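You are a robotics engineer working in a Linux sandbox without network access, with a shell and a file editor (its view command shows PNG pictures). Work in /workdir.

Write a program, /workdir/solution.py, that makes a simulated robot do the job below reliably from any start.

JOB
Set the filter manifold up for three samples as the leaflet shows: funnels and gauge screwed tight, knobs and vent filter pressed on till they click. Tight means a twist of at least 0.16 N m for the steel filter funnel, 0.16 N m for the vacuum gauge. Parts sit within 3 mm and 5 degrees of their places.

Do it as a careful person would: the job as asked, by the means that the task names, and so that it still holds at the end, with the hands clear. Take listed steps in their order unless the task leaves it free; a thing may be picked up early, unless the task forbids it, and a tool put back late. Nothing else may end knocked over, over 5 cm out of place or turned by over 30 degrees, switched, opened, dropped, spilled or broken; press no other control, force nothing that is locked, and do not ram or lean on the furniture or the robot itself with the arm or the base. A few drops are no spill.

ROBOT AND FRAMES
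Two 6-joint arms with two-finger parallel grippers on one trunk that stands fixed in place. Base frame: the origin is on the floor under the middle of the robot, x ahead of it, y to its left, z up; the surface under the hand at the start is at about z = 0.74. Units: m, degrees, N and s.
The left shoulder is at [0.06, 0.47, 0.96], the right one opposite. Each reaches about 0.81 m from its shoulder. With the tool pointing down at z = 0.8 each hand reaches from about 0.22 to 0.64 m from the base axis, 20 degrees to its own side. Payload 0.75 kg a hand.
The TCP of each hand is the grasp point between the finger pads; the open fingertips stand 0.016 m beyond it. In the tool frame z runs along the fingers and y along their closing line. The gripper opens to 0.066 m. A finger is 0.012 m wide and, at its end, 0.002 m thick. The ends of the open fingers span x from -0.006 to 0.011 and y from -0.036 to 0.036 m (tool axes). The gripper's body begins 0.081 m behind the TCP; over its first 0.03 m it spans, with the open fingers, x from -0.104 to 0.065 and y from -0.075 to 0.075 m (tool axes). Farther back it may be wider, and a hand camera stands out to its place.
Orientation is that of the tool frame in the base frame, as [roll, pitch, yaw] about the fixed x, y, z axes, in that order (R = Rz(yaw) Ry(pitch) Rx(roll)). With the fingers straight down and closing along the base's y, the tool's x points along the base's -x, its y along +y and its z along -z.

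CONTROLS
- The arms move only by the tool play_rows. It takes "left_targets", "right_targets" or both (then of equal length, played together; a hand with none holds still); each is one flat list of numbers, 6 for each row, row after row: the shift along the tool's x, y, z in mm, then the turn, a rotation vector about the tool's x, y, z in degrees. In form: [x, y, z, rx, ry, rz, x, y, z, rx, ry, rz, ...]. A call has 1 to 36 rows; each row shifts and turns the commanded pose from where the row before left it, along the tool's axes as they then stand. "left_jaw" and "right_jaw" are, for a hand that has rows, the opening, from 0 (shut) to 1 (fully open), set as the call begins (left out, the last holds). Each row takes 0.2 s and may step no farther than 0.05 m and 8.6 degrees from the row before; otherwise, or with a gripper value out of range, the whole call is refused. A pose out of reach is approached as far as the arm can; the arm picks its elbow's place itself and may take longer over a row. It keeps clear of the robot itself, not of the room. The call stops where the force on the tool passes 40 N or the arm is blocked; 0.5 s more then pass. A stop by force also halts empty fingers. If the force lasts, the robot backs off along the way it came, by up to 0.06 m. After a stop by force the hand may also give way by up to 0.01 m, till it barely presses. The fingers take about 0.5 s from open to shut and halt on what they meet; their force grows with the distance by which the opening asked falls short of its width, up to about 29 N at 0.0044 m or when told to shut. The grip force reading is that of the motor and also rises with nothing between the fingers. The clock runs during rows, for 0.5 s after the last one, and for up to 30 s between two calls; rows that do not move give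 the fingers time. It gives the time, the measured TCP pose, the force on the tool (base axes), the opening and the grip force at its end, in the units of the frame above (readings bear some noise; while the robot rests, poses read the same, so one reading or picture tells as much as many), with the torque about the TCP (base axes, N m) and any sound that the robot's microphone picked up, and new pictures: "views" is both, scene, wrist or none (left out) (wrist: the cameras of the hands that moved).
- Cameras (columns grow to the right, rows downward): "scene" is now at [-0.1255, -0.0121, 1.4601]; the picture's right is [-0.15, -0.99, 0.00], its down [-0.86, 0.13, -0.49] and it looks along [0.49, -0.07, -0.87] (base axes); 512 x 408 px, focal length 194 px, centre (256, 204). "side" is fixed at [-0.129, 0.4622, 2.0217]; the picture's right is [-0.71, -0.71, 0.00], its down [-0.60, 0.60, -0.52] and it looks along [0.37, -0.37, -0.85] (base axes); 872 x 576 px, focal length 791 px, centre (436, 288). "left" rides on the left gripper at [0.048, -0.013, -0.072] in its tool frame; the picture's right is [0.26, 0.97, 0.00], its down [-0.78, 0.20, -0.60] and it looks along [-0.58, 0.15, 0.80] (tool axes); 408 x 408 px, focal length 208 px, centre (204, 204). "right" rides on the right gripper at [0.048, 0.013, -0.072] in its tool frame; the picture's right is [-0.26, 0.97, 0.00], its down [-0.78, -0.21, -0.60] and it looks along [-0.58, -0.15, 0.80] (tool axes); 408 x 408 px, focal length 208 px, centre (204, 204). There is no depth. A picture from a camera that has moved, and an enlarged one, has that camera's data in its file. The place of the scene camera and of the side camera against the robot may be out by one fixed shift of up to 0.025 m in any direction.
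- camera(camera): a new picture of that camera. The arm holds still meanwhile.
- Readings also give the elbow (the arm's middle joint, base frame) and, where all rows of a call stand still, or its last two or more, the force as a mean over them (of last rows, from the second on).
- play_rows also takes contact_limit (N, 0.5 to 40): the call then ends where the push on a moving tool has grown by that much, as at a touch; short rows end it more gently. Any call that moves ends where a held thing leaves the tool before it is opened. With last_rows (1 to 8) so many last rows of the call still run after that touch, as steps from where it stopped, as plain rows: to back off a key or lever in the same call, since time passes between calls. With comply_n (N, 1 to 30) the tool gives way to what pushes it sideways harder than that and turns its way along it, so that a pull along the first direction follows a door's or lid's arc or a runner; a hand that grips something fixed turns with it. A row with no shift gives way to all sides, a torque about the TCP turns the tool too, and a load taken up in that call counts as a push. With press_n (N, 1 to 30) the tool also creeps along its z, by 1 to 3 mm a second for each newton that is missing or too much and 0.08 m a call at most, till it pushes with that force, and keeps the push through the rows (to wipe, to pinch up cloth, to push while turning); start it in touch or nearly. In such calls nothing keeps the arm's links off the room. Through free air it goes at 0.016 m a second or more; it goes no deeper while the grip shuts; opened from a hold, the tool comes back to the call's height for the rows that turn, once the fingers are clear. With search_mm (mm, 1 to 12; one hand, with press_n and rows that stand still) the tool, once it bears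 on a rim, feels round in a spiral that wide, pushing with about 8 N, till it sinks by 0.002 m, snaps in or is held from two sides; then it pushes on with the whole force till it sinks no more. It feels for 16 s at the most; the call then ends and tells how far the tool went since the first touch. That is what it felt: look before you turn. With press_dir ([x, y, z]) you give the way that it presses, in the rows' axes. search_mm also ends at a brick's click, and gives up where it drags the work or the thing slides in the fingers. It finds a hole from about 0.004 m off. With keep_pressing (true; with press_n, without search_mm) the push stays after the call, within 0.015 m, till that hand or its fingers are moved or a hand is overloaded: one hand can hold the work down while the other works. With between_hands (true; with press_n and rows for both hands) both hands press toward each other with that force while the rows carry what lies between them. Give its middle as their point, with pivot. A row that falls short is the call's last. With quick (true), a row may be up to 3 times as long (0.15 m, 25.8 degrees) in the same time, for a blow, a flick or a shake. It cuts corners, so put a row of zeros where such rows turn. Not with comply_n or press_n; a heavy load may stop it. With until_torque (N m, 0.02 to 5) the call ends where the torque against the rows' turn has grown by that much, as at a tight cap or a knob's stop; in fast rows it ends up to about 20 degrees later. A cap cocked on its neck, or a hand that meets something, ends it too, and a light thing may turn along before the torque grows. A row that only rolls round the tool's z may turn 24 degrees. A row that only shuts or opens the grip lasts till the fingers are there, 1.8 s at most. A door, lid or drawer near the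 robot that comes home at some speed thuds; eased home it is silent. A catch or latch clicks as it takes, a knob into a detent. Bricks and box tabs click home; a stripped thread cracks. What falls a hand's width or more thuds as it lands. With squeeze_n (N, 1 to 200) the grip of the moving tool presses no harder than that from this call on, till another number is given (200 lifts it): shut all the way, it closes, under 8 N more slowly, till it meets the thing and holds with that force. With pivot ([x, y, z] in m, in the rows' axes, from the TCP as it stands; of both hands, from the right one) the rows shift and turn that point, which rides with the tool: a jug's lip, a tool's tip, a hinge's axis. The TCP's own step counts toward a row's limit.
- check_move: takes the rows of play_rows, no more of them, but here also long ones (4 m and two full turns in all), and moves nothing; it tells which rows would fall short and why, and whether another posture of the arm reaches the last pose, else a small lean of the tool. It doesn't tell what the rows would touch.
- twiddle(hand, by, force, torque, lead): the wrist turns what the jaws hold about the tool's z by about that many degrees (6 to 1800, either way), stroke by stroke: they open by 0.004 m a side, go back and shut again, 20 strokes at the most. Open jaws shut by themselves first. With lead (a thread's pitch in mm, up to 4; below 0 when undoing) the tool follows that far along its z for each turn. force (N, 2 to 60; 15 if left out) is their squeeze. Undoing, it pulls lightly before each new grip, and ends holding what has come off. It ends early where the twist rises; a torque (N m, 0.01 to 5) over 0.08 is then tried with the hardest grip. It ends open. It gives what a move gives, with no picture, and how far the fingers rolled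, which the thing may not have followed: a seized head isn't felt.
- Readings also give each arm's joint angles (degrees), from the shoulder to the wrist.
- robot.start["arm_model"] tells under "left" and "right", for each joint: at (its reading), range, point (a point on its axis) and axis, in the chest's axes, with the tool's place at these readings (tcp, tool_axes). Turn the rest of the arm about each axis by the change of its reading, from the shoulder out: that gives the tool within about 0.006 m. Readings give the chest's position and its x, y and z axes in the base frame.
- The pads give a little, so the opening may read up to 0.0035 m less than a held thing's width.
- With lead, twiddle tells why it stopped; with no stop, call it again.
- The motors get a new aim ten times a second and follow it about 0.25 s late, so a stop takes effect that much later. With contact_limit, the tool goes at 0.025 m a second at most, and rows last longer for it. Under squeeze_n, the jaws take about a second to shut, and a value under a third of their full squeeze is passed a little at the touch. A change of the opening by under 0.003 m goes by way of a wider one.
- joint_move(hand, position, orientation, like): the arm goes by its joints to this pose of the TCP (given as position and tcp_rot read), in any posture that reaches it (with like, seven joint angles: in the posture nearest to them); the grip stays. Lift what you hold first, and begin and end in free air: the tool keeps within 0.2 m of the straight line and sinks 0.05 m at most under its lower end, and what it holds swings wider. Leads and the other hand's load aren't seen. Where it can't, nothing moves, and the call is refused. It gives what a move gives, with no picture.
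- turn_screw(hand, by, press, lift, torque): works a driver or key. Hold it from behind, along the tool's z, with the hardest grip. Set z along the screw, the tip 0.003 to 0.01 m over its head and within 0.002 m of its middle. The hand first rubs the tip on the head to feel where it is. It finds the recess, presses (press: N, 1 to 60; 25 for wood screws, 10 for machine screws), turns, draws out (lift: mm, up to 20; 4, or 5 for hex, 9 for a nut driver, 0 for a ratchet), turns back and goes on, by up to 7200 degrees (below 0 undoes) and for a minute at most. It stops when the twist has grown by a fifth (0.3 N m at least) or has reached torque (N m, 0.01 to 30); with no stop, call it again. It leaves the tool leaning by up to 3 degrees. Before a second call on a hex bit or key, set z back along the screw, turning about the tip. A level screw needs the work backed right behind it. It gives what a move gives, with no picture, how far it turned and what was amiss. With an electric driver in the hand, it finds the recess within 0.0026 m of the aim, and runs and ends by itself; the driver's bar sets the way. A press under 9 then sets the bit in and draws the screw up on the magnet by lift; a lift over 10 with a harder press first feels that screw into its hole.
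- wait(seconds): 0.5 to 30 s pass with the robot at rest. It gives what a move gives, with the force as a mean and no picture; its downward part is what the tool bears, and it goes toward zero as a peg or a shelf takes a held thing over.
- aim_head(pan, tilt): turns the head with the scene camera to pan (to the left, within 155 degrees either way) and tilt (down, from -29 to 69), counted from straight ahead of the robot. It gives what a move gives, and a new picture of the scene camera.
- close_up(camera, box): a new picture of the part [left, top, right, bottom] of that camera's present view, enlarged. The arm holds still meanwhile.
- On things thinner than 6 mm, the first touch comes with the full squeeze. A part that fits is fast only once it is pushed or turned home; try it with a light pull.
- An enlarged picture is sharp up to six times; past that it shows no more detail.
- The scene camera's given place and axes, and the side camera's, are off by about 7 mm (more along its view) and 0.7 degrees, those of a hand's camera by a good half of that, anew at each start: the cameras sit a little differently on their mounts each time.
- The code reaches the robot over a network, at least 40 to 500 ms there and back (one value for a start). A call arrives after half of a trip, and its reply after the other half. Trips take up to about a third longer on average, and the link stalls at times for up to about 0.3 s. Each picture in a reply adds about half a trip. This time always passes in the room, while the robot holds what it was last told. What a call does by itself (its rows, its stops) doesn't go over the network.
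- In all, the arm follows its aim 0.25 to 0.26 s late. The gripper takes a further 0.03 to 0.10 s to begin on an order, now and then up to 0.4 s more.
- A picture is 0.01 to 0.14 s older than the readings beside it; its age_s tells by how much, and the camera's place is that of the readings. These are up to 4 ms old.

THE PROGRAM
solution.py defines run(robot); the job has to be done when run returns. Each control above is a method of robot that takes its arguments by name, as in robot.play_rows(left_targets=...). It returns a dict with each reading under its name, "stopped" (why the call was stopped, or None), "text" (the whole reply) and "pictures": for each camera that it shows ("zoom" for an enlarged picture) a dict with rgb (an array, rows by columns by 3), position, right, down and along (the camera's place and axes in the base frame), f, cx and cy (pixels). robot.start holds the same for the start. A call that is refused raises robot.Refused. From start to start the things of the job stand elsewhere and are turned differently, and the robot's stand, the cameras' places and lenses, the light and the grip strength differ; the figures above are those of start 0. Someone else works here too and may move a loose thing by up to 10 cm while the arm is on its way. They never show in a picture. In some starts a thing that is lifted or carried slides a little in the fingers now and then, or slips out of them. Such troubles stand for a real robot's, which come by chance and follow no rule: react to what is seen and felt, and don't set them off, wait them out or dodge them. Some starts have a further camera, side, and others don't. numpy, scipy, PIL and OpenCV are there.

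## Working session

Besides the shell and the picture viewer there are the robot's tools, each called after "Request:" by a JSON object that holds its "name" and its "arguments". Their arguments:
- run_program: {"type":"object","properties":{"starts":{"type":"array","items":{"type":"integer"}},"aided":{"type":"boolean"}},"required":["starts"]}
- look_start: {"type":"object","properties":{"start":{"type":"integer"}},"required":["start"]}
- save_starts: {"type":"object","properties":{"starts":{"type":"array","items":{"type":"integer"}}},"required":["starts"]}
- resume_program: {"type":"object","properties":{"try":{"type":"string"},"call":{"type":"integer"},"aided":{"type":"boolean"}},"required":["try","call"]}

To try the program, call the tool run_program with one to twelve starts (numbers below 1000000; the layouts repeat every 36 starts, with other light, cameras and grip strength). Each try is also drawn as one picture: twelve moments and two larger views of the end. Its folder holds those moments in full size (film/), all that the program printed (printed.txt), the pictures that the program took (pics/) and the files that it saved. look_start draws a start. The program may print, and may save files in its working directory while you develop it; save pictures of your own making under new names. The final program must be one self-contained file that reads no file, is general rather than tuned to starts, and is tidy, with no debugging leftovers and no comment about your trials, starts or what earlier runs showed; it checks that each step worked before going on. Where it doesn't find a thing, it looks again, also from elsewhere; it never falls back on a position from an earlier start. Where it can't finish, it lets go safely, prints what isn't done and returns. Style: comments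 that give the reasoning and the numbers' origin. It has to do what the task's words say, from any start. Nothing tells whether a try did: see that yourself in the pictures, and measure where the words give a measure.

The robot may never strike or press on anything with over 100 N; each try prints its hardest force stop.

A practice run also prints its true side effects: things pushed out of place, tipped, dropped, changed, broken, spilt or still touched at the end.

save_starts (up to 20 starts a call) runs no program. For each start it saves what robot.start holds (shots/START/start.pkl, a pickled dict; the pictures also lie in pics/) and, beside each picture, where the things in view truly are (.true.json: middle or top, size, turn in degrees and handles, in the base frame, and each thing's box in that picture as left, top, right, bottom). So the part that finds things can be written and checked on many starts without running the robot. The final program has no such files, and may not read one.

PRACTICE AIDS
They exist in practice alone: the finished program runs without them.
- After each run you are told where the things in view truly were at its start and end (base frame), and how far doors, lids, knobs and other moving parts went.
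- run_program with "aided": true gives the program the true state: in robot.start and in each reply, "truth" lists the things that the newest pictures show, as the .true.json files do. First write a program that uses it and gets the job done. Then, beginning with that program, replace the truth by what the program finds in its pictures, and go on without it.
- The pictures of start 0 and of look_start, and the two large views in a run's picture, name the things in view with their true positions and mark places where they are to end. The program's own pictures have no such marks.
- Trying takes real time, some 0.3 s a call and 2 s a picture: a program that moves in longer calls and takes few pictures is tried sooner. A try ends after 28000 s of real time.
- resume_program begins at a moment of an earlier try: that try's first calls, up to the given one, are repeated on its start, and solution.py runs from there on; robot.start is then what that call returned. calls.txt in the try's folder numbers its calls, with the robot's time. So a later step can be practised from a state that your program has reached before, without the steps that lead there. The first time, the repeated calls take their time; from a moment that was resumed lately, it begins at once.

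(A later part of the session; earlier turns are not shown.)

```bash
cd /workdir && cat src/65_plan.py src/60_bench.py
```

```text
# --------------------------------------------------------------------------
# Choosing grips and ways that touch nothing
# --------------------------------------------------------------------------

# The plate that the arms stand on ends so far ahead of a shoulder, beyond it and below it.
PLATE = (0.12, 0.13, 0.127)
# The gap kept on the way: a centimetre of sag, and as much again for cut corners and a load that slides.
ROOM = 0.025
FINGERTIPS = np.array([(-1, 0, 16), (9, 0, 16)]) * MM
# A tool that is tilted against the part's axis reaches farther. Below zero, the
# camera is on its upper side. Only a fallen part can be gripped from the side.
TILTS = (0, 12, 22, 30, 37, 48, 60, -22, -33)
SIDE_TILTS = (75, 90, 110, 135, -70, -90, -110, -130)


def hand_points(opening):
    """Points on the hand's outside, in the tool frame, as side views of it show it."""
    points = []
    for z in np.linspace(16, -54, 8):
        back = (16 - z) / 70
        widths = np.linspace(-1 - 26 * back, 9 + 22 * back, 2 + int(3 * back))
        for x, y, side in product(widths, (6 * back, 2 + 27 * back), (1, -1)):
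            points.append((x, side * (opening / MM / 2 + y), z))
    rail, camera = ((-27, 27), (-76, 76), (-95, -58)), ((40, 68), (-25, 25), (-90, -62))
    bracket, wrist = ((-105, -45), (-30, 30), (-125, -81)), ((-38, 38), (-38, 38), (-225, -125))
    for box in (rail, camera, bracket, wrist):
        grid = np.array(list(product(*[np.linspace(a, b, 2 + (b - a) // 25) for a, b in box])))
        points += [p for p in grid if any(value in ends for value, ends in zip(p, box))]
    return np.array(points) * MM


def arm_cloud(arm, q, points):
    """These points of the tool at the joints q, followed by some on the forearm's underside."""
    tool = arm.true_pose(q)
    elbow = arm.shoulder + arm.errors[:3] + turn(Z, q[0]) @ turn(Y, q[1]) @ UPPER_ARM
    return np.vstack([apply(tool, points), np.linspace(apply(tool, -Z * HAND), elbow, 12) - Z * 0.035])


def past_plate(arm, cloud):
    """How far each point is ahead of the plate, beyond its end and above it."""
    return (cloud - arm.shoulder - arm.errors[:3]) * (1, arm.sign, 1) - np.array(PLATE) * (1, 1, -1)


def plate_gap(arm, cloud):
    return past_plate(arm, cloud).max(1).min()


def past_posts(cloud, posts):
    """How far each point is beside each of the posts near by, and how far above it."""
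    low, high = cloud.min(0) - 0.08, cloud.max(0) + 0.08
    posts = posts[np.all((posts[:, :2] > low[:2]) & (posts[:, :2] < high[:2]), axis=1)]
    return cdist(cloud[:, :2], posts[:, :2]) - posts[:, 2], cloud[:, 2:] - posts[:, 3]


def clearance(arm, q, points, posts):
    """The least gap between the things around and the forearm or these points of the tool."""
    cloud = arm_cloud(arm, q, points)
    # Only the fingers may come near the table.
    over_table = cloud[:len(points)][points[:, 2] < -0.05, 2].min() - TABLE
    return min(over_table, plate_gap(arm, cloud), np.maximum(*past_posts(cloud, posts)).min(initial=0.05))


# ---- Grips

def grip_pose(kind, tilt):
    """A part in the tool frame, gripped with the tool tilted about its closing line."""
    # Flat parts lie in the middle of the fingertips, screwed ones on the wrist's axis.
    point = np.array([0.5, 0, 2] if kind.fixing == "screwed" else [4, 0, 13]) * MM
    R = turn(Y, -tilt) @ DOWN
    height = kind.band if tilt in SIDE_TILTS else kind.tip - ((FINGERTIPS - point) @ R[2]).min()
    return inv(pose(Z * height - R @ point, R))


def depth(kind, tool, held):
    """How far the fingertips reach down past the top of the part between them."""
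    return bulk(kind, tool @ held)[:, 2].max() - apply(tool, FINGERTIPS)[:, 2].min()


def open_for(kind):
    """8 mm a side clear the part and spare its neighbours."""
    return min(FULLY_OPEN, kind.width + 16 * MM)


def tool_for(place, yaw, held):
    """The tool's pose when the part that it holds is at a place, turned by yaw about its axis."""
    return place @ pose(rotation=turn(Z, yaw)) @ inv(held)


# All parts are round, so the yaw is free, and may differ between taking and putting.
# Each term of a cost comes to about 1 where a grip begins to be awkward in that respect.
Grip = namedtuple("Grip", "cost arm tilt yaw")


def cheapest(options):
    return min(options, key=lambda option: option[0], default=None)


def alike(options, grip):
    """The options that hold a part with the same hand and tilt as this grip."""
    return [g for g in options if g.arm is grip.arm and g.tilt == grip.tilt]


def grips(arms, kind, place, posts, rise, tilts=TILTS + SIDE_TILTS):
    """All ways in which a hand can come down from so high on a part at this place."""
    points = hand_points(open_for(kind))
    # What the part stands on is not in the way.
    posts = posts[norm(posts[:, :2] - place[:2, 3], axis=1) > 5 * MM]
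    found = []
    for arm, tilt, yaw in product(arms, tilts, range(-180, 180, 15)):
        tool = tool_for(place, yaw, grip_pose(kind, tilt))
        slant, above = 180 - lean(tool), raised(tool, rise)
        # Coming straight down, the fingers pass a part only if they close within 10 degrees of level.
        if slant > max(TILTS) + 3 or abs(tool[2, 1]) > 0.18:
            continue
        if in_range(q := arm.joints(tool)) and in_range(high := arm.joints(above)):
            gap = min(clearance(arm, q, points, posts), plate_gap(arm, apply(above, points)) + 5 * MM)
            if gap > 3 * MM:
                # A nearly straight elbow leaves no reach for corrections.
                stretch = max(0, 40 - min(q[2], high[2])) / 7
                cost = 0.04 / min(gap, ROOM) + stretch + (q[5] / 150) ** 4 + (slant / 22) ** 2
                found.append(Grip(cost, arm, tilt, yaw))
    return found


def transfers(takes, puts):
    """(cost, take, put) for each hand and tilt that can do both."""
    found = []
    for grip in {(g.arm.side, g.tilt): g for g in takes}.values():
        take, put = cheapest(alike(takes, grip)), cheapest(alike(puts, grip))
        if put:
            found.append((take.cost + put.cost, take, put))
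    return found


def stroke(options, grip):
    """The lowest and the highest yaw to which the hand can turn from this grip without a break."""
    yaws = {g.yaw % 360 for g in alike(options, grip)}
    low = high = grip.yaw
    while (low - 15) % 360 in yaws and high - low < 330:
        low -= 15
    while (high + 15) % 360 in yaws and high - low < 330:
        high += 15
    return low, high


# ---- Ways

def lifted(arm, q, height):
    """The joints on the way up or down to a height: straight, but drawn in as far
    as the reach demands and leaning away from the edge of the plate."""
    tool, path = arm.true_pose(q), []
    inward = unit((arm.shoulder - tool[:3, 3]) * (1, 1, 0))
    for z in np.linspace(tool[2, 3], height, 2 + int(abs(height - tool[2, 3]) / 0.01))[1:]:
        if z > TABLE + 0.05 and plate_gap(arm, tool[None, :3, 3]) < 0.045:
            tool[0, 3] += abs(z - tool[2, 3])
        tool[2, 3] = z
        while arm.joints(tool)[2] < min(q[2], 32) - 0.5:
            tool[:3, 3] += inward * 0.5 * MM
        # Of the roll's two readings beyond a half turn, the one that goes on from here.
        path.append(np.clip(q + (arm.joints(tool) - q + 180) % 360 - 180, *JOINT_RANGE))
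    return path


def clear_place(arm, q, points, posts, floor):
    """The lowest place straight over or under the tool's, and not under the floor, that has
    ROOM all round. Over the table it keeps 1 cm more, for a funnel to fall clear of the fingers."""
    cloud = arm_cloud(arm, q, points)
    beside, above = past_posts(cloud, posts)
    plate = past_plate(arm, cloud)
    gaps = np.r_[cloud[:, 2] - TABLE - 0.01, above[beside < ROOM], plate[plate[:, :2].max(1) < ROOM, 2]]
    x, y, z = arm.true_pose(q)[:3, 3]
    return x, y, max(z + ROOM - gaps.min(), floor)


def cheapest_track(start, goal, toll):
    """The joints from start to goal, in steps of about 2 cm, with the least sum of tolls. Each step
    may change to the next of nine lanes, in which the arm is drawn in by about 2.5 cm more."""
    far = abs(goal - start)
    tracks = {0: (0, [start])}
    for middle in np.linspace(start, goal, 5 + int(far[:3].max() / 2 + far[5] / 12))[1:]:
        before, tracks = tracks, {}
        for lane in range(min(max(before) + 2, 9)):
            q = np.clip(middle + lane * np.array([0, -4, 6, 0, -2, 0]), *JOINT_RANGE)
            cost, track = cheapest((cost + 0.02 * (lane != last), track)
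                                   for last, (cost, track) in before.items() if abs(lane - last) <= 1)
            tracks[lane] = (cost + toll(q), [*track, q])
    return tracks[0][1]


def route(arm, goal, opening, posts, edge):
    """The joints on a way to the goal that clears all. A load is carried low, round tall things
    rather than over them, and away from the table's edge: if it falls, it can be picked up again.
    An empty hand stays up at the higher end's level."""
    points = hand_points(max(opening, arm.opening))
    ends = arm.tool[2, 3] + 0.01, arm.true_pose(goal)[2, 3]
    floor = TABLE if arm.load else max(ends)
    if arm.load:
        points = np.vstack([points, bulk(arm.load.kind, arm.held)])
    # A wall that either end is close to may be passed as closely, since it is too tall to get over.
    posts, walls = posts.copy(), posts[:, 3] == WALL_TOP
    gap = min(clearance(arm, q, points, posts[walls]) for q in (arm.q, goal))
    posts[walls, 2] -= ROOM - np.clip(gap - 2 * MM, 8 * MM, ROOM)

    def toll(q):
        """Within 8 cm of the edge, each centimetre counts like three of height."""
        x, _, z = clear_place(arm, q, points, posts, floor)
        return z + (3 * max(0, edge + 0.08 - x) if arm.load else 0)

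    path = track = cheapest_track(arm.q, goal, toll)
    # Twice, because lifting draws a stretched arm in, and so over other things.
    for _ in range(2):
        places = np.array([clear_place(arm, q, points, posts, floor) for q in path])
        places[[0, -1], 2] = np.maximum(places[[0, -1], 2], ends)
        # Ramps of 3 in 2 reach each height 15 mm before it is needed.
        heights = (places[:, 2] - 1.5 * np.maximum(cdist(places[:, :2], places[:, :2]) - 0.015, 0)).max(1)
        path = [lifted(arm, q, z)[-1] for q, z in zip(track, heights)]
    return [*lifted(arm, arm.q, heights[0]), *path[1:-1], *lifted(arm, goal, heights[-1])[::-1], goal]


# --------------------------------------------------------------------------
# What stands where
# --------------------------------------------------------------------------

class Part:
    def __init__(self, kind, T):
        self.kind, self.pose = kind, T

    @property
    def fallen(self):
        return lean(self.pose) > 10


def bulk(kind, T):
    """Points on the cylinder around a part at T."""
    return apply(T, np.vstack([circle(kind.radius, z, 10) for z in (0, kind.height / 2, kind.height)]))


# pose: in the manifold's frame; entry: how far above it the part first meets
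# what takes it; thread: how far above it the part rests before it is turned.
Seat = namedtuple("Seat", "kind pose entry thread")


def seats(kind, x, ys, z, entry, thread=0):
    return [Seat(kind, pose(np.array([x, y, z]) * MM), entry * MM, thread * MM) for y in ys]


# In the order of the leaflet's steps. The heights (mm) follow from the profiles: support,
# holder and ring nest by 4, and the funnel's nut reaches down over them onto the disc.
SEATS = (seats(KNOB, VALVE_X, STATIONS, VALVE_TOP, entry=9.5)
         + seats(GAUGE, 0, [PORT_Y], PORT_TOP, entry=10, thread=4)
         + seats(VENT, 0, [-PORT_Y], PORT_TOP, entry=8)
         + seats(SUPPORT, 0, STATIONS, DISC_TOP, entry=5.5)
         + seats(HOLDER, 0, STATIONS, DISC_TOP + 9, entry=4)
         + seats(RING, 0, STATIONS, DISC_TOP + 16, entry=4)
         + seats(FUNNEL, 0, STATIONS, DISC_TOP - 8, entry=35, thread=6)
         + seats(LID, 0, STATIONS, DISC_TOP + 78, entry=6))

WALL_TOP = TABLE + 0.27  # of the leaflet, the tallest thing on the table


class Bench:
    """The table's contents, in the base frame as the scene camera sees it."""

    def __init__(self, robot):
        self.robot = robot
        self.overview = None  # the scene camera's whole picture,
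        self.camera = None  # and its corrected pose
        self.manifold = None
        self.edge = None  # the x at which the table comes into sight
        self.walls = np.zeros((0, 2))
        self.loose, self.filled = [], []  # the parts still to fit, and the seats that are done
        self.unchecked = None  # the loose part that is on the next seat already
        self.looks, self.found = [], []  # the pictures of the latest search, and the sightings in them

    def place(self, seat):
        return self.manifold @ seat.pose

    def assembly(self):
        """The manifold and what is on it, in its own frame."""
        return [(MANIFOLD, HERE)] + [(seat.kind.shape, seat.pose) for seat in self.filled]

    def fixed_things(self):
        return [(shape, self.manifold @ T) for shape, T in self.assembly()]

    def loose_things(self, but=None):
        return [(part.kind.shape, part.pose) for part in self.loose if part is not but]

    # ---- The scene camera

    def close_up(self, corners):
        at = self.overview.project(apply(inv(self.overview.told), corners))
        box = np.r_[np.maximum(at.min(0), 0), np.minimum(at.max(0), self.overview.size)]
        return View(self.robot.close_up(camera="scene", box=box.astype(int).tolist())["pictures"]["zoom"])

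    def close_ups(self):
        """Three near and three far close-ups that cover the arms' reach, at about a pixel a millimetre."""
        return [self.close_up(list(product((x, x + 0.3), (y, y + 0.46), (TABLE, TABLE + 0.06))))
                for x in (0.15, 0.45) for y in (0.02, -0.44, -0.9)]

    def locate(self):
        """Finds the manifold and all around it. Each further look turns the head
        anew and allows the manifold to lie more askew to the table's edge."""
        for pan, tilt, askew in ((-15, 55, 12), (-25, 48, 45), (-5, 62, 180)):
            self.overview = View(self.robot.aim_head(pan=pan, tilt=tilt)["pictures"]["scene"])
            views = self.close_ups()
            if found := find_manifold(views, self.assembly(), askew):
                self.manifold, self.camera = found
                self.scan(views, self.camera)
                self.take_stock()
                self.edge, self.walls = self.find_edge(), self.find_walls(views[3:])
                return
        raise Trouble("the manifold is not in sight")

    def follow_manifold(self, views):
        """Finds the manifold anew if these close-ups no longer show it where it stood."""
        guess = inv(self.camera) @ self.manifold
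        fits = [fit(view, self.assembly(), guess, sliding(3, 1), tries=6) for view in views]
        if max(fits, key=lambda f: f.count).share < 0.5:
            if found := find_manifold(views, self.assembly(), 45):
                self.manifold = levelled(self.camera @ inv(found[1]) @ found[0], TABLE)

    def find_edge(self):
        """The nearest line across the table that is mostly blue."""
        grid = np.dstack(np.meshgrid(np.arange(0.1, 0.5, 5 * MM), np.linspace(-0.3, 0.3, 30), TABLE))
        blue = sample(self.overview.colours["table"], self.overview.project(apply(inv(self.camera), grid)))
        return grid[0, np.argmax(blue.mean(0) > 0.5), 0]

    def find_walls(self, views):
        """The outlines of the large pale things behind the manifold: leaflet, bottles, box.
        Cast onto the table, an outline encloses the ground that its thing stands on."""
        points = [np.zeros((0, 3))]
        for view in views:
            # Closing the mask wipes out the print.
            pale = cv2.morphologyEx(np.uint8(view.rgb.min(2) > 150), cv2.MORPH_CLOSE, np.ones((7, 7)))
            for contour in cv2.findContours(pale, cv2.RETR_EXTERNAL, cv2.CHAIN_APPROX_NONE)[0]:
                if cv2.contourArea(contour) > 800:
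                    points.append([on_table(view, self.camera, pixel) for pixel in contour[::8, 0]])
        points = np.vstack(points)
        points = points[(points[:, 0] > self.manifold[0, 3] + 0.12) & (points[:, 0] < REACH + 0.14)]
        ours = hidden_by(self.fixed_things() + self.loose_things(), self.camera[:3, 3], points, 6 * MM)
        return np.unique(points[~ours, :2].round(2), axis=0)

    # ---- The loose parts

    def wanted(self):
        """How many parts of each kind should be on the table."""
        return Counter(seat.kind for seat in SEATS[len(self.filled) + bool(self.unchecked):])

    def scan(self, views, camera, in_front=()):
        """Adds what these pictures show standing on the table to the sightings."""
        known = [*self.fixed_things(), *in_front]
        for view in views:
            self.looks.append((view, camera, known))
            self.found += standing(view, camera, self.wanted(), known)

    def best(self):
        return best_sightings(self.found, self.wanted(), self.fixed_things())

    def take_stock(self):
        """Makes the best sightings the loose parts; tells which are not seen for sure."""
        best = self.best()
        self.loose = [Part(s.kind, s.pose) for s in best] + ([self.unchecked] if self.unchecked else [])
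        return self.wanted() - Counter(s.kind for s in best if s.score > s.kind.sure)

    def find_fallen(self):
        """What stands in none of the pictures may lie in one."""
        missing = self.take_stock()
        upright = [(s.kind.shape, s.pose) for s in self.best() if s.score > s.kind.sure]
        for view, camera, known in self.looks if missing else ():
            # The robot's own plate can hide the table's first few centimetres.
            self.found += fallen(view, camera, missing, known + upright, self.edge - 0.025)
        self.take_stock()

    def posts(self, but=None):
        """All that is in the way, as upright cylinders: x, y, radius, top."""
        # The manifold's tube, feet, ports, discs and valves (mm).
        own = [(0, y, 16, 46) for y in range(-215, 200, 20)]
        own += [(x, y, 11, min(52, 76 - 0.8 * abs(x))) for y in (-195, 195) for x in range(-60, 61, 20)]
        own += [(0, y, 11, PORT_TOP + 10) for y in (-PORT_Y, PORT_Y)]
        own += [(0, y, 24, DISC_TOP + 3) for y in STATIONS]
        own += [(VALVE_X, y, 12, VALVE_TOP + 10) for y in STATIONS]
        own = np.array(own) * MM
        tops, radii = [apply(self.manifold, own[:, [0, 1, 3]])], [own[:, 2]]
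        parts = [Part(seat.kind, self.place(seat)) for seat in self.filled]
        for part in parts + [part for part in self.loose if part is not but]:
            top = bulk(part.kind, part.pose)[:, 2].max()
            for share in (0.2, 0.5, 0.8) if part.fallen else (0.5,):
                tops.append([(*apply(part.pose, Z * share * part.kind.height)[:2], top)])
                radii.append([part.kind.radius])
        tops.append(np.c_[self.walls, np.full(len(self.walls), WALL_TOP)])
        radii.append(np.full(len(self.walls), 5 * MM))
        tops = np.vstack(tops)
        return np.c_[tops[:, :2], np.concatenate(radii), tops[:, 2]]
```

```bash
cd /workdir && cat src/70_job.py src/90_run.py
```

```text
# --------------------------------------------------------------------------
# The job
# --------------------------------------------------------------------------

# The task asks for 0.16 N m. The joints' friction shows in the reading by up to 0.1, so
# that FIRM proves it; the thread's end stop reads above HARD.
FIRM, HARD = 0.25, 0.45
# With this squeeze (N) the pads slip at about HARD, so that they can't strip a thread.
TURNING_GRIP = 18
# A load is looked at so high over its place: near enough to see both, yet clear if it has slid.
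HOVER = 0.022
ATTEMPTS = 7  # for each seat


class Job:
    def __init__(self, robot):
        self.robot = robot
        self.bench = Bench(robot)
        self.left, self.right = self.arms = Arm(robot, "left"), Arm(robot, "right")
        self.tried, self.failed = [], []  # the grips of this attempt at a seat, and of those before

    def assemble(self):
        self.prepare()
        for seat in SEATS:
            self.failed = []
            for attempt in range(ATTEMPTS):
                self.tried = []
                try:
                    if attempt:
                        self.survey(seat, attempt)
                    self.install(seat)
                    break
                except (Trouble, self.robot.Refused) as trouble:
                    print(f"Setback: {trouble}.")
                    self.failed += self.tried
                    self.clear_hands()
            else:
                raise Trouble(f"the {seat.kind.name} could not be fitted")

    def prepare(self):
        for arm in self.arms:
            arm.set_aim(arm.parked)
        self.bench.locate()
        # Each hand looks at the manifold from its own side, well above the funnels.
        self.calibrate(self.left, (-0.1, 0.27, 0.2), yaw=-75)
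        self.calibrate(self.right, (-0.08, -0.08, 0.18), yaw=45)
        self.sweep()

    def install(self, seat):
        """Fills a seat, or goes on with the part that is on it already."""
        kind, begun = seat.kind, False
        if part := self.bench.unchecked:
            grip = cheapest(self.puts(seat))
            self.bench.unchecked = None
            self.pick(part, grip)
            # What may have caught on its thread or stem must not be pulled off again.
            begun = kind.fixing != "laid" and self.offset(grip.arm, seat)[2] < seat.thread + 3 * MM
        else:
            grip = self.fetch(seat)
            self.tried.append(grip)
        arm = grip.arm
        arm.heard = ""
        if not begun:
            self.lower(arm, seat, grip.yaw)
        try:
            if kind.fixing == "pressed":
                self.press_home(arm, seat)
            if kind.fixing == "screwed":
                self.screw_home(arm, seat, grip, begun)
        finally:
            self.let_go(arm)
            self.sight_seat(arm, seat, expected=True)
        self.inspect(arm, seat)

    def inspect(self, arm, seat):
        """Counts a seat as done if its part is seen within the task's 3 mm and 5 degrees."""
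        bench, kind = self.bench, seat.kind
        if not bench.unchecked:
            raise Trouble(f"the {kind.name} is not seen on its seat")
        off = inv(bench.place(seat)) @ bench.unchecked.pose
        if norm(apply(off, kind.middle) - kind.middle) > 3 * MM or lean(off) > 5:
            raise Trouble(f"the {kind.name} does not sit right")
        if kind.fixing == "pressed" and arm.click == "pop":
            raise Trouble(f"the {kind.name} has popped loose")
        bench.loose.remove(bench.unchecked)
        bench.filled.append(seat)
        bench.unchecked = None

    # ---- Getting about

    def travel(self, arm, goal, opening=None):
        other = self.left if arm is self.right else self.right
        # Only one arm at a time may be swung toward the middle.
        if other.q[0] * other.sign < -12 and goal[0] * arm.sign < -12:
            self.park(other)
        arm.follow(route(arm, goal, opening or 0, self.bench.posts(), self.bench.edge), opening=opening)

    def park(self, arm):
        if norm(arm.q - arm.parked) > 5:
            self.travel(arm, arm.parked)

    def clear_hands(self):
        """Puts down what the hands still hold and parks them; after a stop, once more."""
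        for arm, _ in product(self.arms, range(2)):
            try:
                if arm.load:
                    self.put_aside(arm)
                self.park(arm)
            except (Trouble, self.robot.Refused) as trouble:
                print(f"Setback: {trouble}.")

    # ---- Looking. At its true pose, half or more of a thing's edges are found; by chance, a third at most.

    def calibrate(self, arm, place, yaw):
        """Finds how a hand's camera sits, and by the manifold how far the arm's readings are out."""
        first = View(self.robot.start["pictures"][arm.side])
        for shift, more in ((0, 0), (0.04, 25), (-0.02, -25)):
            lookout = pose(place + (X - Z) * shift, turn(Z, yaw + more) @ DOWN)
            self.travel(arm, arm.joints(self.bench.manifold @ lookout), FULLY_OPEN)
            view = arm.view()
            with suppress(Trouble):
                arm.find_camera([first, view])
                self.sight_manifold(arm, view, tries=200)
                return
        raise Trouble(f"the {arm.side} camera does not show the fingers and the manifold")

    def survey(self, seat, attempt):
        """After a setback anything may have moved: searches the table and the seat anew."""
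        bench, kind = self.bench, seat.kind
        views = bench.close_ups()
        bench.follow_manifold(views)
        expected, bench.unchecked = bool(bench.unchecked), None
        bench.looks, bench.found = [], []
        # From afar, a part on the seat looks like one on the table behind it; a hand must tell which.
        bench.scan(views, bench.camera, [(kind.shape, bench.place(seat))])
        if kind in bench.take_stock() or expected:
            _, arm, tilt, yaw = cheapest(self.puts(seat))
            above = raised(bench.place(seat), seat.entry + kind.height - kind.tip + 0.02)
            self.travel(arm, arm.joints(tool_for(above, yaw, grip_pose(kind, tilt))), open_for(kind))
            self.sight_seat(arm, seat, expected)
        self.sweep(aside=(-0.09, 0, 0.09)[attempt % 3])
        bench.find_fallen()

    def sweep(self, aside=0):
        """Looks with the hands for what the scene camera doesn't show, first under the plate's edge.
        From 21 cm up, these pictures overlap and cover the arms' reach."""
        near, far = product([0.26], (-0.68, -0.38, -0.1, 0.2)), product([0.46], (0.15, -0.25, -0.65))
        for x, y in (*near, *far):
            if not self.bench.take_stock():
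                return
            arm = self.left if y > 0 else self.right
            lookout = pose((x, y + aside, TABLE + 0.21) + arm.errors[:3], DOWN)
            self.travel(arm, arm.joints(lookout), FULLY_OPEN)
            self.bench.scan([arm.view()], arm.camera, [(fingers(arm.opening), arm.tool)])
        self.bench.take_stock()

    def sight_manifold(self, arm, view, tries=30, shaken=False):
        """Finds the hand's place against the manifold. That stands loose, so tightening may shift it."""
        bench = self.bench
        for doubt, count in ((sliding(3, 1) if shaken else sliding(0.3, 0.05), tries), (sliding(12, 4), 200)):
            f = arm.sight(view, bench.assembly(), bench.manifold, doubt, bench.loose_things(), count)
            if f.share > 0.42:
                bench.manifold = levelled(arm.learn(f, bench.manifold, doubt), TABLE)
                return
        raise Trouble(f"the {arm.side} camera does not show the manifold")

    def sight_part(self, arm, part, tries, least):
        """Finds a part from close by; the scene camera places it to about 5 mm."""
        doubt = lying(part.kind, part.pose, 5) if part.fallen else sliding(5)
        others = self.bench.fixed_things() + self.bench.loose_things(but=part)
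        f = arm.sight(arm.view(), [(part.kind.shape, HERE)], part.pose, doubt, others, tries)
        if f.share < least:
            raise Trouble(f"the {part.kind.name} is not where it was")
        part.pose = arm.learn(f, part.pose, doubt)

    @staticmethod
    def sight_load(arm, view):
        """Finds how the load sits in the fingers; if it has slid, by a wider search."""
        kind = arm.load.kind
        pads = pose(apply(inv(arm.held), Z * 0.01))

        def look(held, aside, down, degrees, tries):
            # The pads leave it free only to slide between them and to swing about their closing line.
            cov = spread((aside, 0.4, down), (1, degrees, 0.3), pads)
            return fit(view, [(kind.shape, HERE)], inv(arm.mount) @ held, cov, arm.screens([])[:1], tries)

        f = look(arm.held, 1.5, 1.5, 3, tries=12)
        if f.share < 0.55 or f.surprise > 2:
            f = max(f, look(arm.held @ pose(-6 * MM * Z), 3, 7, 6, tries=90), key=lambda f: f.share)
        if f.share < 0.4 and arm.load.fallen:
            # Held from the side, its weight may have swung it far.
            swung = [pads @ pose(rotation=turn(Y, angle)) @ inv(pads) for angle in range(-60, 61, 10)]
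            f = max((look(arm.held @ T, 4, 4, 4, tries=40) for T in swung), key=lambda f: f.share)
        if f.share < 0.4 or arm.opening < kind.width / 2:
            raise Trouble(f"the {kind.name} has slipped")
        arm.held = arm.mount @ f.T

    def sight_seat(self, arm, seat, expected):
        """Looks whether a part is on this seat, and how; it becomes the unchecked one."""
        bench, kind, view = self.bench, seat.kind, arm.view()
        part = Part(kind, bench.place(seat))
        bench.loose.append(part)
        self.sight_manifold(arm, view, shaken=kind.fixing == "screwed")
        screens = arm.screens([])

        def look(height, cov, tries):
            guess = inv(arm.camera) @ raised(bench.place(seat), height)
            return fit(view, [(kind.shape, HERE)], guess, cov, screens, tries)

        f, perched = look(0, spread(1.5, 2), tries=6), look(4 * MM, spread(3, 5), tries=60)
        if perched.share > f.share + 0.1:
            f = perched
        # Much of its outline also fits the part beneath, so it must show what only it has.
        beneath = [(shape, inv(arm.camera) @ T) for shape, T in bench.fixed_things()]
        if f.share > (0.35 if expected else 0.45) and own_share(view, kind, f.T, beneath, screens) > 0.3:
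            part.pose, bench.unchecked = arm.camera @ f.T, part
        else:
            bench.loose.remove(part)

    # ---- Planning

    def varied(self, options):
        """Makes grips like those that failed dearer, so that the next attempt has another view."""
        def likeness(grip):
            return sum((g.yaw - grip.yaw + 40) % 360 < 80 for g in self.failed if g.arm is grip.arm)

        return [grip._replace(cost=grip.cost + 0.7 * likeness(grip)) for grip in options]

    def grips_at(self, part, T):
        return grips(self.arms, part.kind, T, self.bench.posts(but=part), rise=0.04)

    def puts(self, seat):
        """The grips at a seat. An upright hand works most exactly, and screwing wants long strokes."""
        bench, kind = self.bench, seat.kind
        puts = grips(self.arms, kind, bench.place(seat), bench.posts(but=bench.unchecked), seat.entry + 0.02)
        if not puts:
            raise Trouble(f"no hand can reach the seat of the {kind.name}")
        puts = [g._replace(cost=g.cost + (g.tilt / 20) ** 2) for g in self.varied(puts)]
        if kind.fixing == "screwed":
            for i, g in enumerate(puts):
                low, high = stroke(puts, g)
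                short = 60 / (g.yaw - low + 15) + 300 / (high - low + 1)
                puts[i] = g._replace(cost=g.cost + (g.tilt / 15) ** 2 + short)
        return puts

    def best_view(self, arm, seat):
        """Of the grips at a seat that suit the load, the one from which the camera sees the manifold best.
        Near edges count most, and the tube's flanks not at all: they say nothing about places along it."""
        found = []
        for grip in alike(self.puts(seat), arm.grip):
            T = inv(tool_for(raised(seat.pose, seat.entry), grip.yaw, arm.held) @ arm.mount)
            points, ways = outline(arm.last_view, self.bench.assembly(), T, arm.screens([]), pixels=8)
            worth = np.sum((0.15 / apply(T, points[abs(ways[:, 1]) < 0.999])[:, 2]) ** 2)
            found.append(grip._replace(cost=grip.cost + 25 / np.sqrt(worth + 1)))
        if not found:
            raise Trouble(f"the {seat.kind.name} can't be seated in this grip")
        return cheapest(found)

    def spots(self, part, take, put):
        """Free spots of the table, 6 cm apart. First come those that have room, keep
        off the edge and are within easy reach, about 0.5 m, for the hands of both grips."""
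        bench, posts = self.bench, self.bench.posts(but=part)
        xs = np.arange(bench.edge + 0.04, bench.manifold[0, 3] + 0.16, 0.01)
        spots = np.array(list(product(xs, bench.manifold[1, 3] + np.arange(-0.45, 0.45, 0.01), [TABLE])))
        room = (cdist(spots[:, :2], posts[:, :2]) - posts[:, 2]).min(1) - part.kind.radius
        first, second = [norm(spots[:, :2] - grip.arm.shoulder[:2], axis=1) for grip in (take, put)]
        worth = np.minimum(room, 0.1 if part.fallen else 0.05)
        worth -= 0.4 * np.maximum(bench.edge + 0.08 - spots[:, 0], 0)
        worth -= np.maximum(second - 0.54, 0) + 0.1 * abs(first - 0.5)
        worth -= np.maximum(first - 0.56 - HAND * np.sin(np.radians(abs(take.tilt))), 0) / 2
        worth[room < 0.015] = -np.inf
        while np.isfinite(worth.max()):
            spot = spots[worth.argmax()]
            worth[norm(spots - spot, axis=1) < 0.06] = -np.inf
            yield spot

    def via(self, part, takes, T, puts):
        """The way to get from one of the takes to one of the puts by putting the
        part down at T in between, as (cost, take, put, T); or None."""
        there = self.grips_at(part, T)
        first, second = cheapest(transfers(takes, there)), cheapest(transfers(there, puts))
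        return first and second and (first[0] + second[0], *first[1:], T)

    def relay(self, part, takes, puts):
        """The best of three such ways over free spots of the table."""
        spots = self.spots(part, cheapest(takes), cheapest(puts))
        return cheapest(islice(filter(None, (self.via(part, takes, pose(spot), puts) for spot in spots)), 3))

    def stand_up(self, part, takes):
        """The next move that rights a fallen part. The wrist can swing it upright
        only from some headings; from the others, it is laid round first."""
        ways = []
        for spot in islice(self.spots(part, cheapest(takes), cheapest(takes)), 6):
            upright = self.grips_at(part, pose(spot))
            ways += [(*way, pose(spot)) for way in transfers(takes, upright)]
            ways += [self.via(part, takes, part.kind.resting(spot, 90, heading), upright)
                     for heading in range(0, 360, 30)]
        return cheapest(filter(None, ways))

    def plan(self, kind, puts):
        """Which part to take, and how: (cost, take, put, spot, part). With a
        spot, it is to be put down there for the other hand or a better grip."""
        found = []
        for part in self.bench.loose:
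            if part.kind is kind and (takes := self.varied(self.grips_at(part, part.pose))):
                if part.fallen:
                    way = self.stand_up(part, takes)
                else:
                    found += [(*way, None, part) for way in transfers(takes, puts)]
                    # A relay adds two grips, of which each costs 1.6 at the least.
                    direct = found and cheapest(found)[0] <= cheapest(takes).cost + cheapest(puts).cost + 3.2
                    way = None if direct else self.relay(part, takes, puts)
                if way:
                    found.append((*way, part))
        if not found:
            raise Trouble(f"no {kind.name} is in sight and in reach")
        return cheapest(found)

    # ---- Taking and putting down

    def fetch(self, seat):
        """Gets a part for a seat into a hand that can fit it; gives the grip for that.
        Righting a part and handing it over take four moves at the most."""
        puts = self.puts(seat)
        for _ in range(5):
            _, take, put, spot, part = self.plan(seat.kind, puts)
            self.pick(part, take)
            if spot is None:
                return self.best_view(take.arm, seat)
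            self.put_down(take.arm, spot, put.yaw)
        raise Trouble(f"the {seat.kind.name} does not get within reach")

    def pick(self, part, grip):
        arm, kind = grip.arm, part.kind
        self.tried.append(grip)
        held = grip_pose(kind, grip.tilt)

        def grasp(height):
            return raised(tool_for(part.pose, grip.yaw, held), height)

        clear = depth(kind, grasp(0), held)
        self.travel(arm, arm.joints(grasp(clear + 0.02)), open_for(kind))
        self.sight_part(arm, part, tries=30, least=0.45)
        arm.follow(arm.line(grasp(clear + 8 * MM)) + arm.line(grasp(4 * MM), grasp(clear + 8 * MM)))
        # The second look is in the hand's shadow, where fewer edges show.
        self.sight_part(arm, part, tries=6, least=0.37)
        arm.steer(grasp(0), within=(1.5, 1))
        arm.held = inv(arm.tool) @ tool_for(part.pose, grip.yaw, HERE)
        arm.held[1, 3] = 0  # the fingers centre it
        arm.jaws(0)
        arm.load, arm.grip = part, grip
        if not arm.grips(kind):
            self.let_go(arm)
            raise Trouble(f"the fingers missed the {kind.name}")
        self.bench.loose.remove(part)

    def put_down(self, arm, spot, yaw):
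        part = arm.load
        self.travel(arm, arm.joints(tool_for(raised(spot, HOVER), yaw, arm.held)))
        self.sight_load(arm, arm.view())
        # The soft joints turn 2 mm too deep into a light touch.
        arm.move(tool_for(raised(spot, -2 * MM), yaw, arm.held), free=False)
        self.let_go(arm)
        part.pose = spot
        self.bench.loose.append(part)

    def put_aside(self, arm):
        """Lets a load down on a free spot by touch, since it may have slid by any amount."""
        try:
            arm.relax()
            if arm.opening > arm.load.kind.width / 2:
                way = self.relay(arm.load, [arm.grip], [arm.grip])
                put, spot = way[2:] if way else (arm.grip, arm.load.pose)
                self.travel(arm, arm.joints(tool_for(raised(spot, HOVER), put.yaw, arm.held)))
                arm.press(3, rows=10)
        finally:
            self.let_go(arm)

    @staticmethod
    def let_go(arm):
        """Opens the fingers and lifts them 15 mm clear of the part."""
        kind = arm.load.kind
        arm.jaws(open_for(kind))
        arm.load = None
        arm.follow(lifted(arm, arm.q, arm.tool[2, 3] + depth(kind, arm.tool, arm.held) + 0.015), free=False)

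    # ---- Fitting

    def offset(self, arm, seat):
        """Where the load is, counted from its seat."""
        return (inv(self.bench.place(seat)) @ arm.tool @ arm.held)[:3, 3]

    def lower(self, arm, seat, yaw):
        """Lines the load up over its seat by sight and lets it down. Load and manifold are found
        in one picture, so that the camera's errors cancel. If it lands on a rim, it is lifted again."""
        def goal(height):
            return tool_for(raised(self.bench.place(seat), height), yaw, arm.held)

        def look():
            view = arm.view()
            self.sight_load(arm, view)
            self.sight_manifold(arm, view)

        self.travel(arm, arm.joints(goal(seat.entry + HOVER)))
        for _ in range(3):
            look()
            arm.move(goal(seat.entry + 5 * MM))
            look()
            arm.steer(goal(seat.entry + 1.5 * MM), within=(0.9, 2))
            if seat.entry - seat.thread > 0.015:
                # On a funnel's long way down, the hand is lined up once more.
                arm.steer(goal(seat.thread + 5 * MM), within=(1, 2.5), free=False)
            if seat.kind.fixing == "laid":
                arm.steer(goal(0), within=(0.8, 1.2), free=False)
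            else:
                arm.move(goal(seat.thread - 2 * MM), free=False)
            if self.offset(arm, seat)[2] > seat.thread + 1.5 * MM:
                # A light push tells a rim from joints that merely stick.
                arm.press(5, rows=6)
            if self.offset(arm, seat)[2] < seat.thread + 2 * MM:
                return
            arm.move(goal(seat.entry + 0.012), free=False)
        raise Trouble(f"the {seat.kind.name} does not go onto its seat")

    @staticmethod
    def press_home(arm, seat):
        """Pushes ever harder till the click. A part may have clicked home unheard; then it
        resists a light pull, and does so twice running, as sticking joints seldom do."""
        resisted = 0
        for newtons in (9, 13, 16, 16):
            arm.press(newtons, rows=5)
            if arm.click == "snap" or resisted == 2:
                return
            home = arm.tool
            arm.move(raised(home, 4 * MM), free=False)
            resisted = resisted + 1 if arm.tool[2, 3] < home[2, 3] + 1.5 * MM else 0
            arm.move(home, free=False)
        raise Trouble(f"the {seat.kind.name} does not click home")

    def screw_home(self, arm, seat, grip, begun):
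        """Turns the load clockwise, stroke by stroke, till it is tight. The turn is
        about the thread's own axis, so that a tilted hand can do it too."""
        kind, axis = seat.kind, self.bench.place(seat)
        free = grips([arm], kind, axis, self.bench.posts(), seat.thread + 5 * MM, [grip.tilt])
        low, high = stroke(free, grip)
        yaw, whole = grip.yaw, 360 * kind.turns
        to_go = whole * np.clip(self.offset(arm, seat)[2] / seat.thread, 0, 1) if begun else whole

        def at(angle, left, lower=0):
            return tool_for(raised(axis, seat.thread * max(left, 0) / whole - lower), angle, arm.held)

        def turn_by(degrees, **options):
            """Bears down by 2 mm to keep the thread engaged; gives the degrees that the hand has turned."""
            steps = np.linspace(0, degrees, 2 + int(degrees / 7.1))[1:]
            aims, _ = arm.leads([arm.joints(at(yaw - step, to_go - step, 2 * MM)) for step in steps])
            arm.rows(aims[1:], **options)
            return -np.degrees(to_step(inv(at(yaw, 0) @ arm.held) @ arm.tool @ arm.held)[5])

        arm.jaws(0, TURNING_GRIP)
        firm = 0  # the steps since the twist has passed FIRM
        for _ in range(300):
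            if yaw - low < 7:
                arm.jaws(open_for(kind))
                arm.held = grip_pose(kind, grip.tilt)
                arm.follow([arm.joints(at(angle, to_go)) for angle in np.linspace(yaw, high, 60)])
                yaw = high
                arm.jaws(0, TURNING_GRIP)
            # Two turns too many mean that the thread has not caught.
            if to_go < -720 or not arm.grips(kind):
                break
            # A stop on torque comes up to 20 degrees late, so the end is felt for in single rows.
            if begun or firm or to_go < 40 or arm.reply["stopped"]:
                turned = turn_by(7)
            else:
                turned = turn_by(min(yaw - low, to_go - 28, 160), until_torque=FIRM)
            yaw, to_go = yaw - turned, to_go - turned
            # On a part that turns no more, the fingers slip or walk off sideways and drag the manifold.
            walked = norm(self.offset(arm, seat)[:2]) > 4 * MM
            firm = firm + 1 if arm.twist > FIRM or (firm and (walked or to_go < 40)) else 0
            if (firm >= 2 and (walked or arm.twist > HARD)) or (firm >= 5 and arm.twist > FIRM):
                arm.relax()
                return
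        raise Trouble(f"the {kind.name} does not get tight")


def run(robot):
    job = Job(robot)
    try:
        job.assemble()
    except Exception as trouble:  # whatever it is, the hands must still let go safely
        print(f"Giving up: {trouble}.")
    job.clear_hands()
    missing = Counter(seat.kind.name for seat in SEATS[len(job.bench.filled):])
    if missing:
        print("Not fitted:", ", ".join(f"{count} x {name}" for name, count in missing.items()))
    else:
        print("The manifold is set up for three samples.")
```

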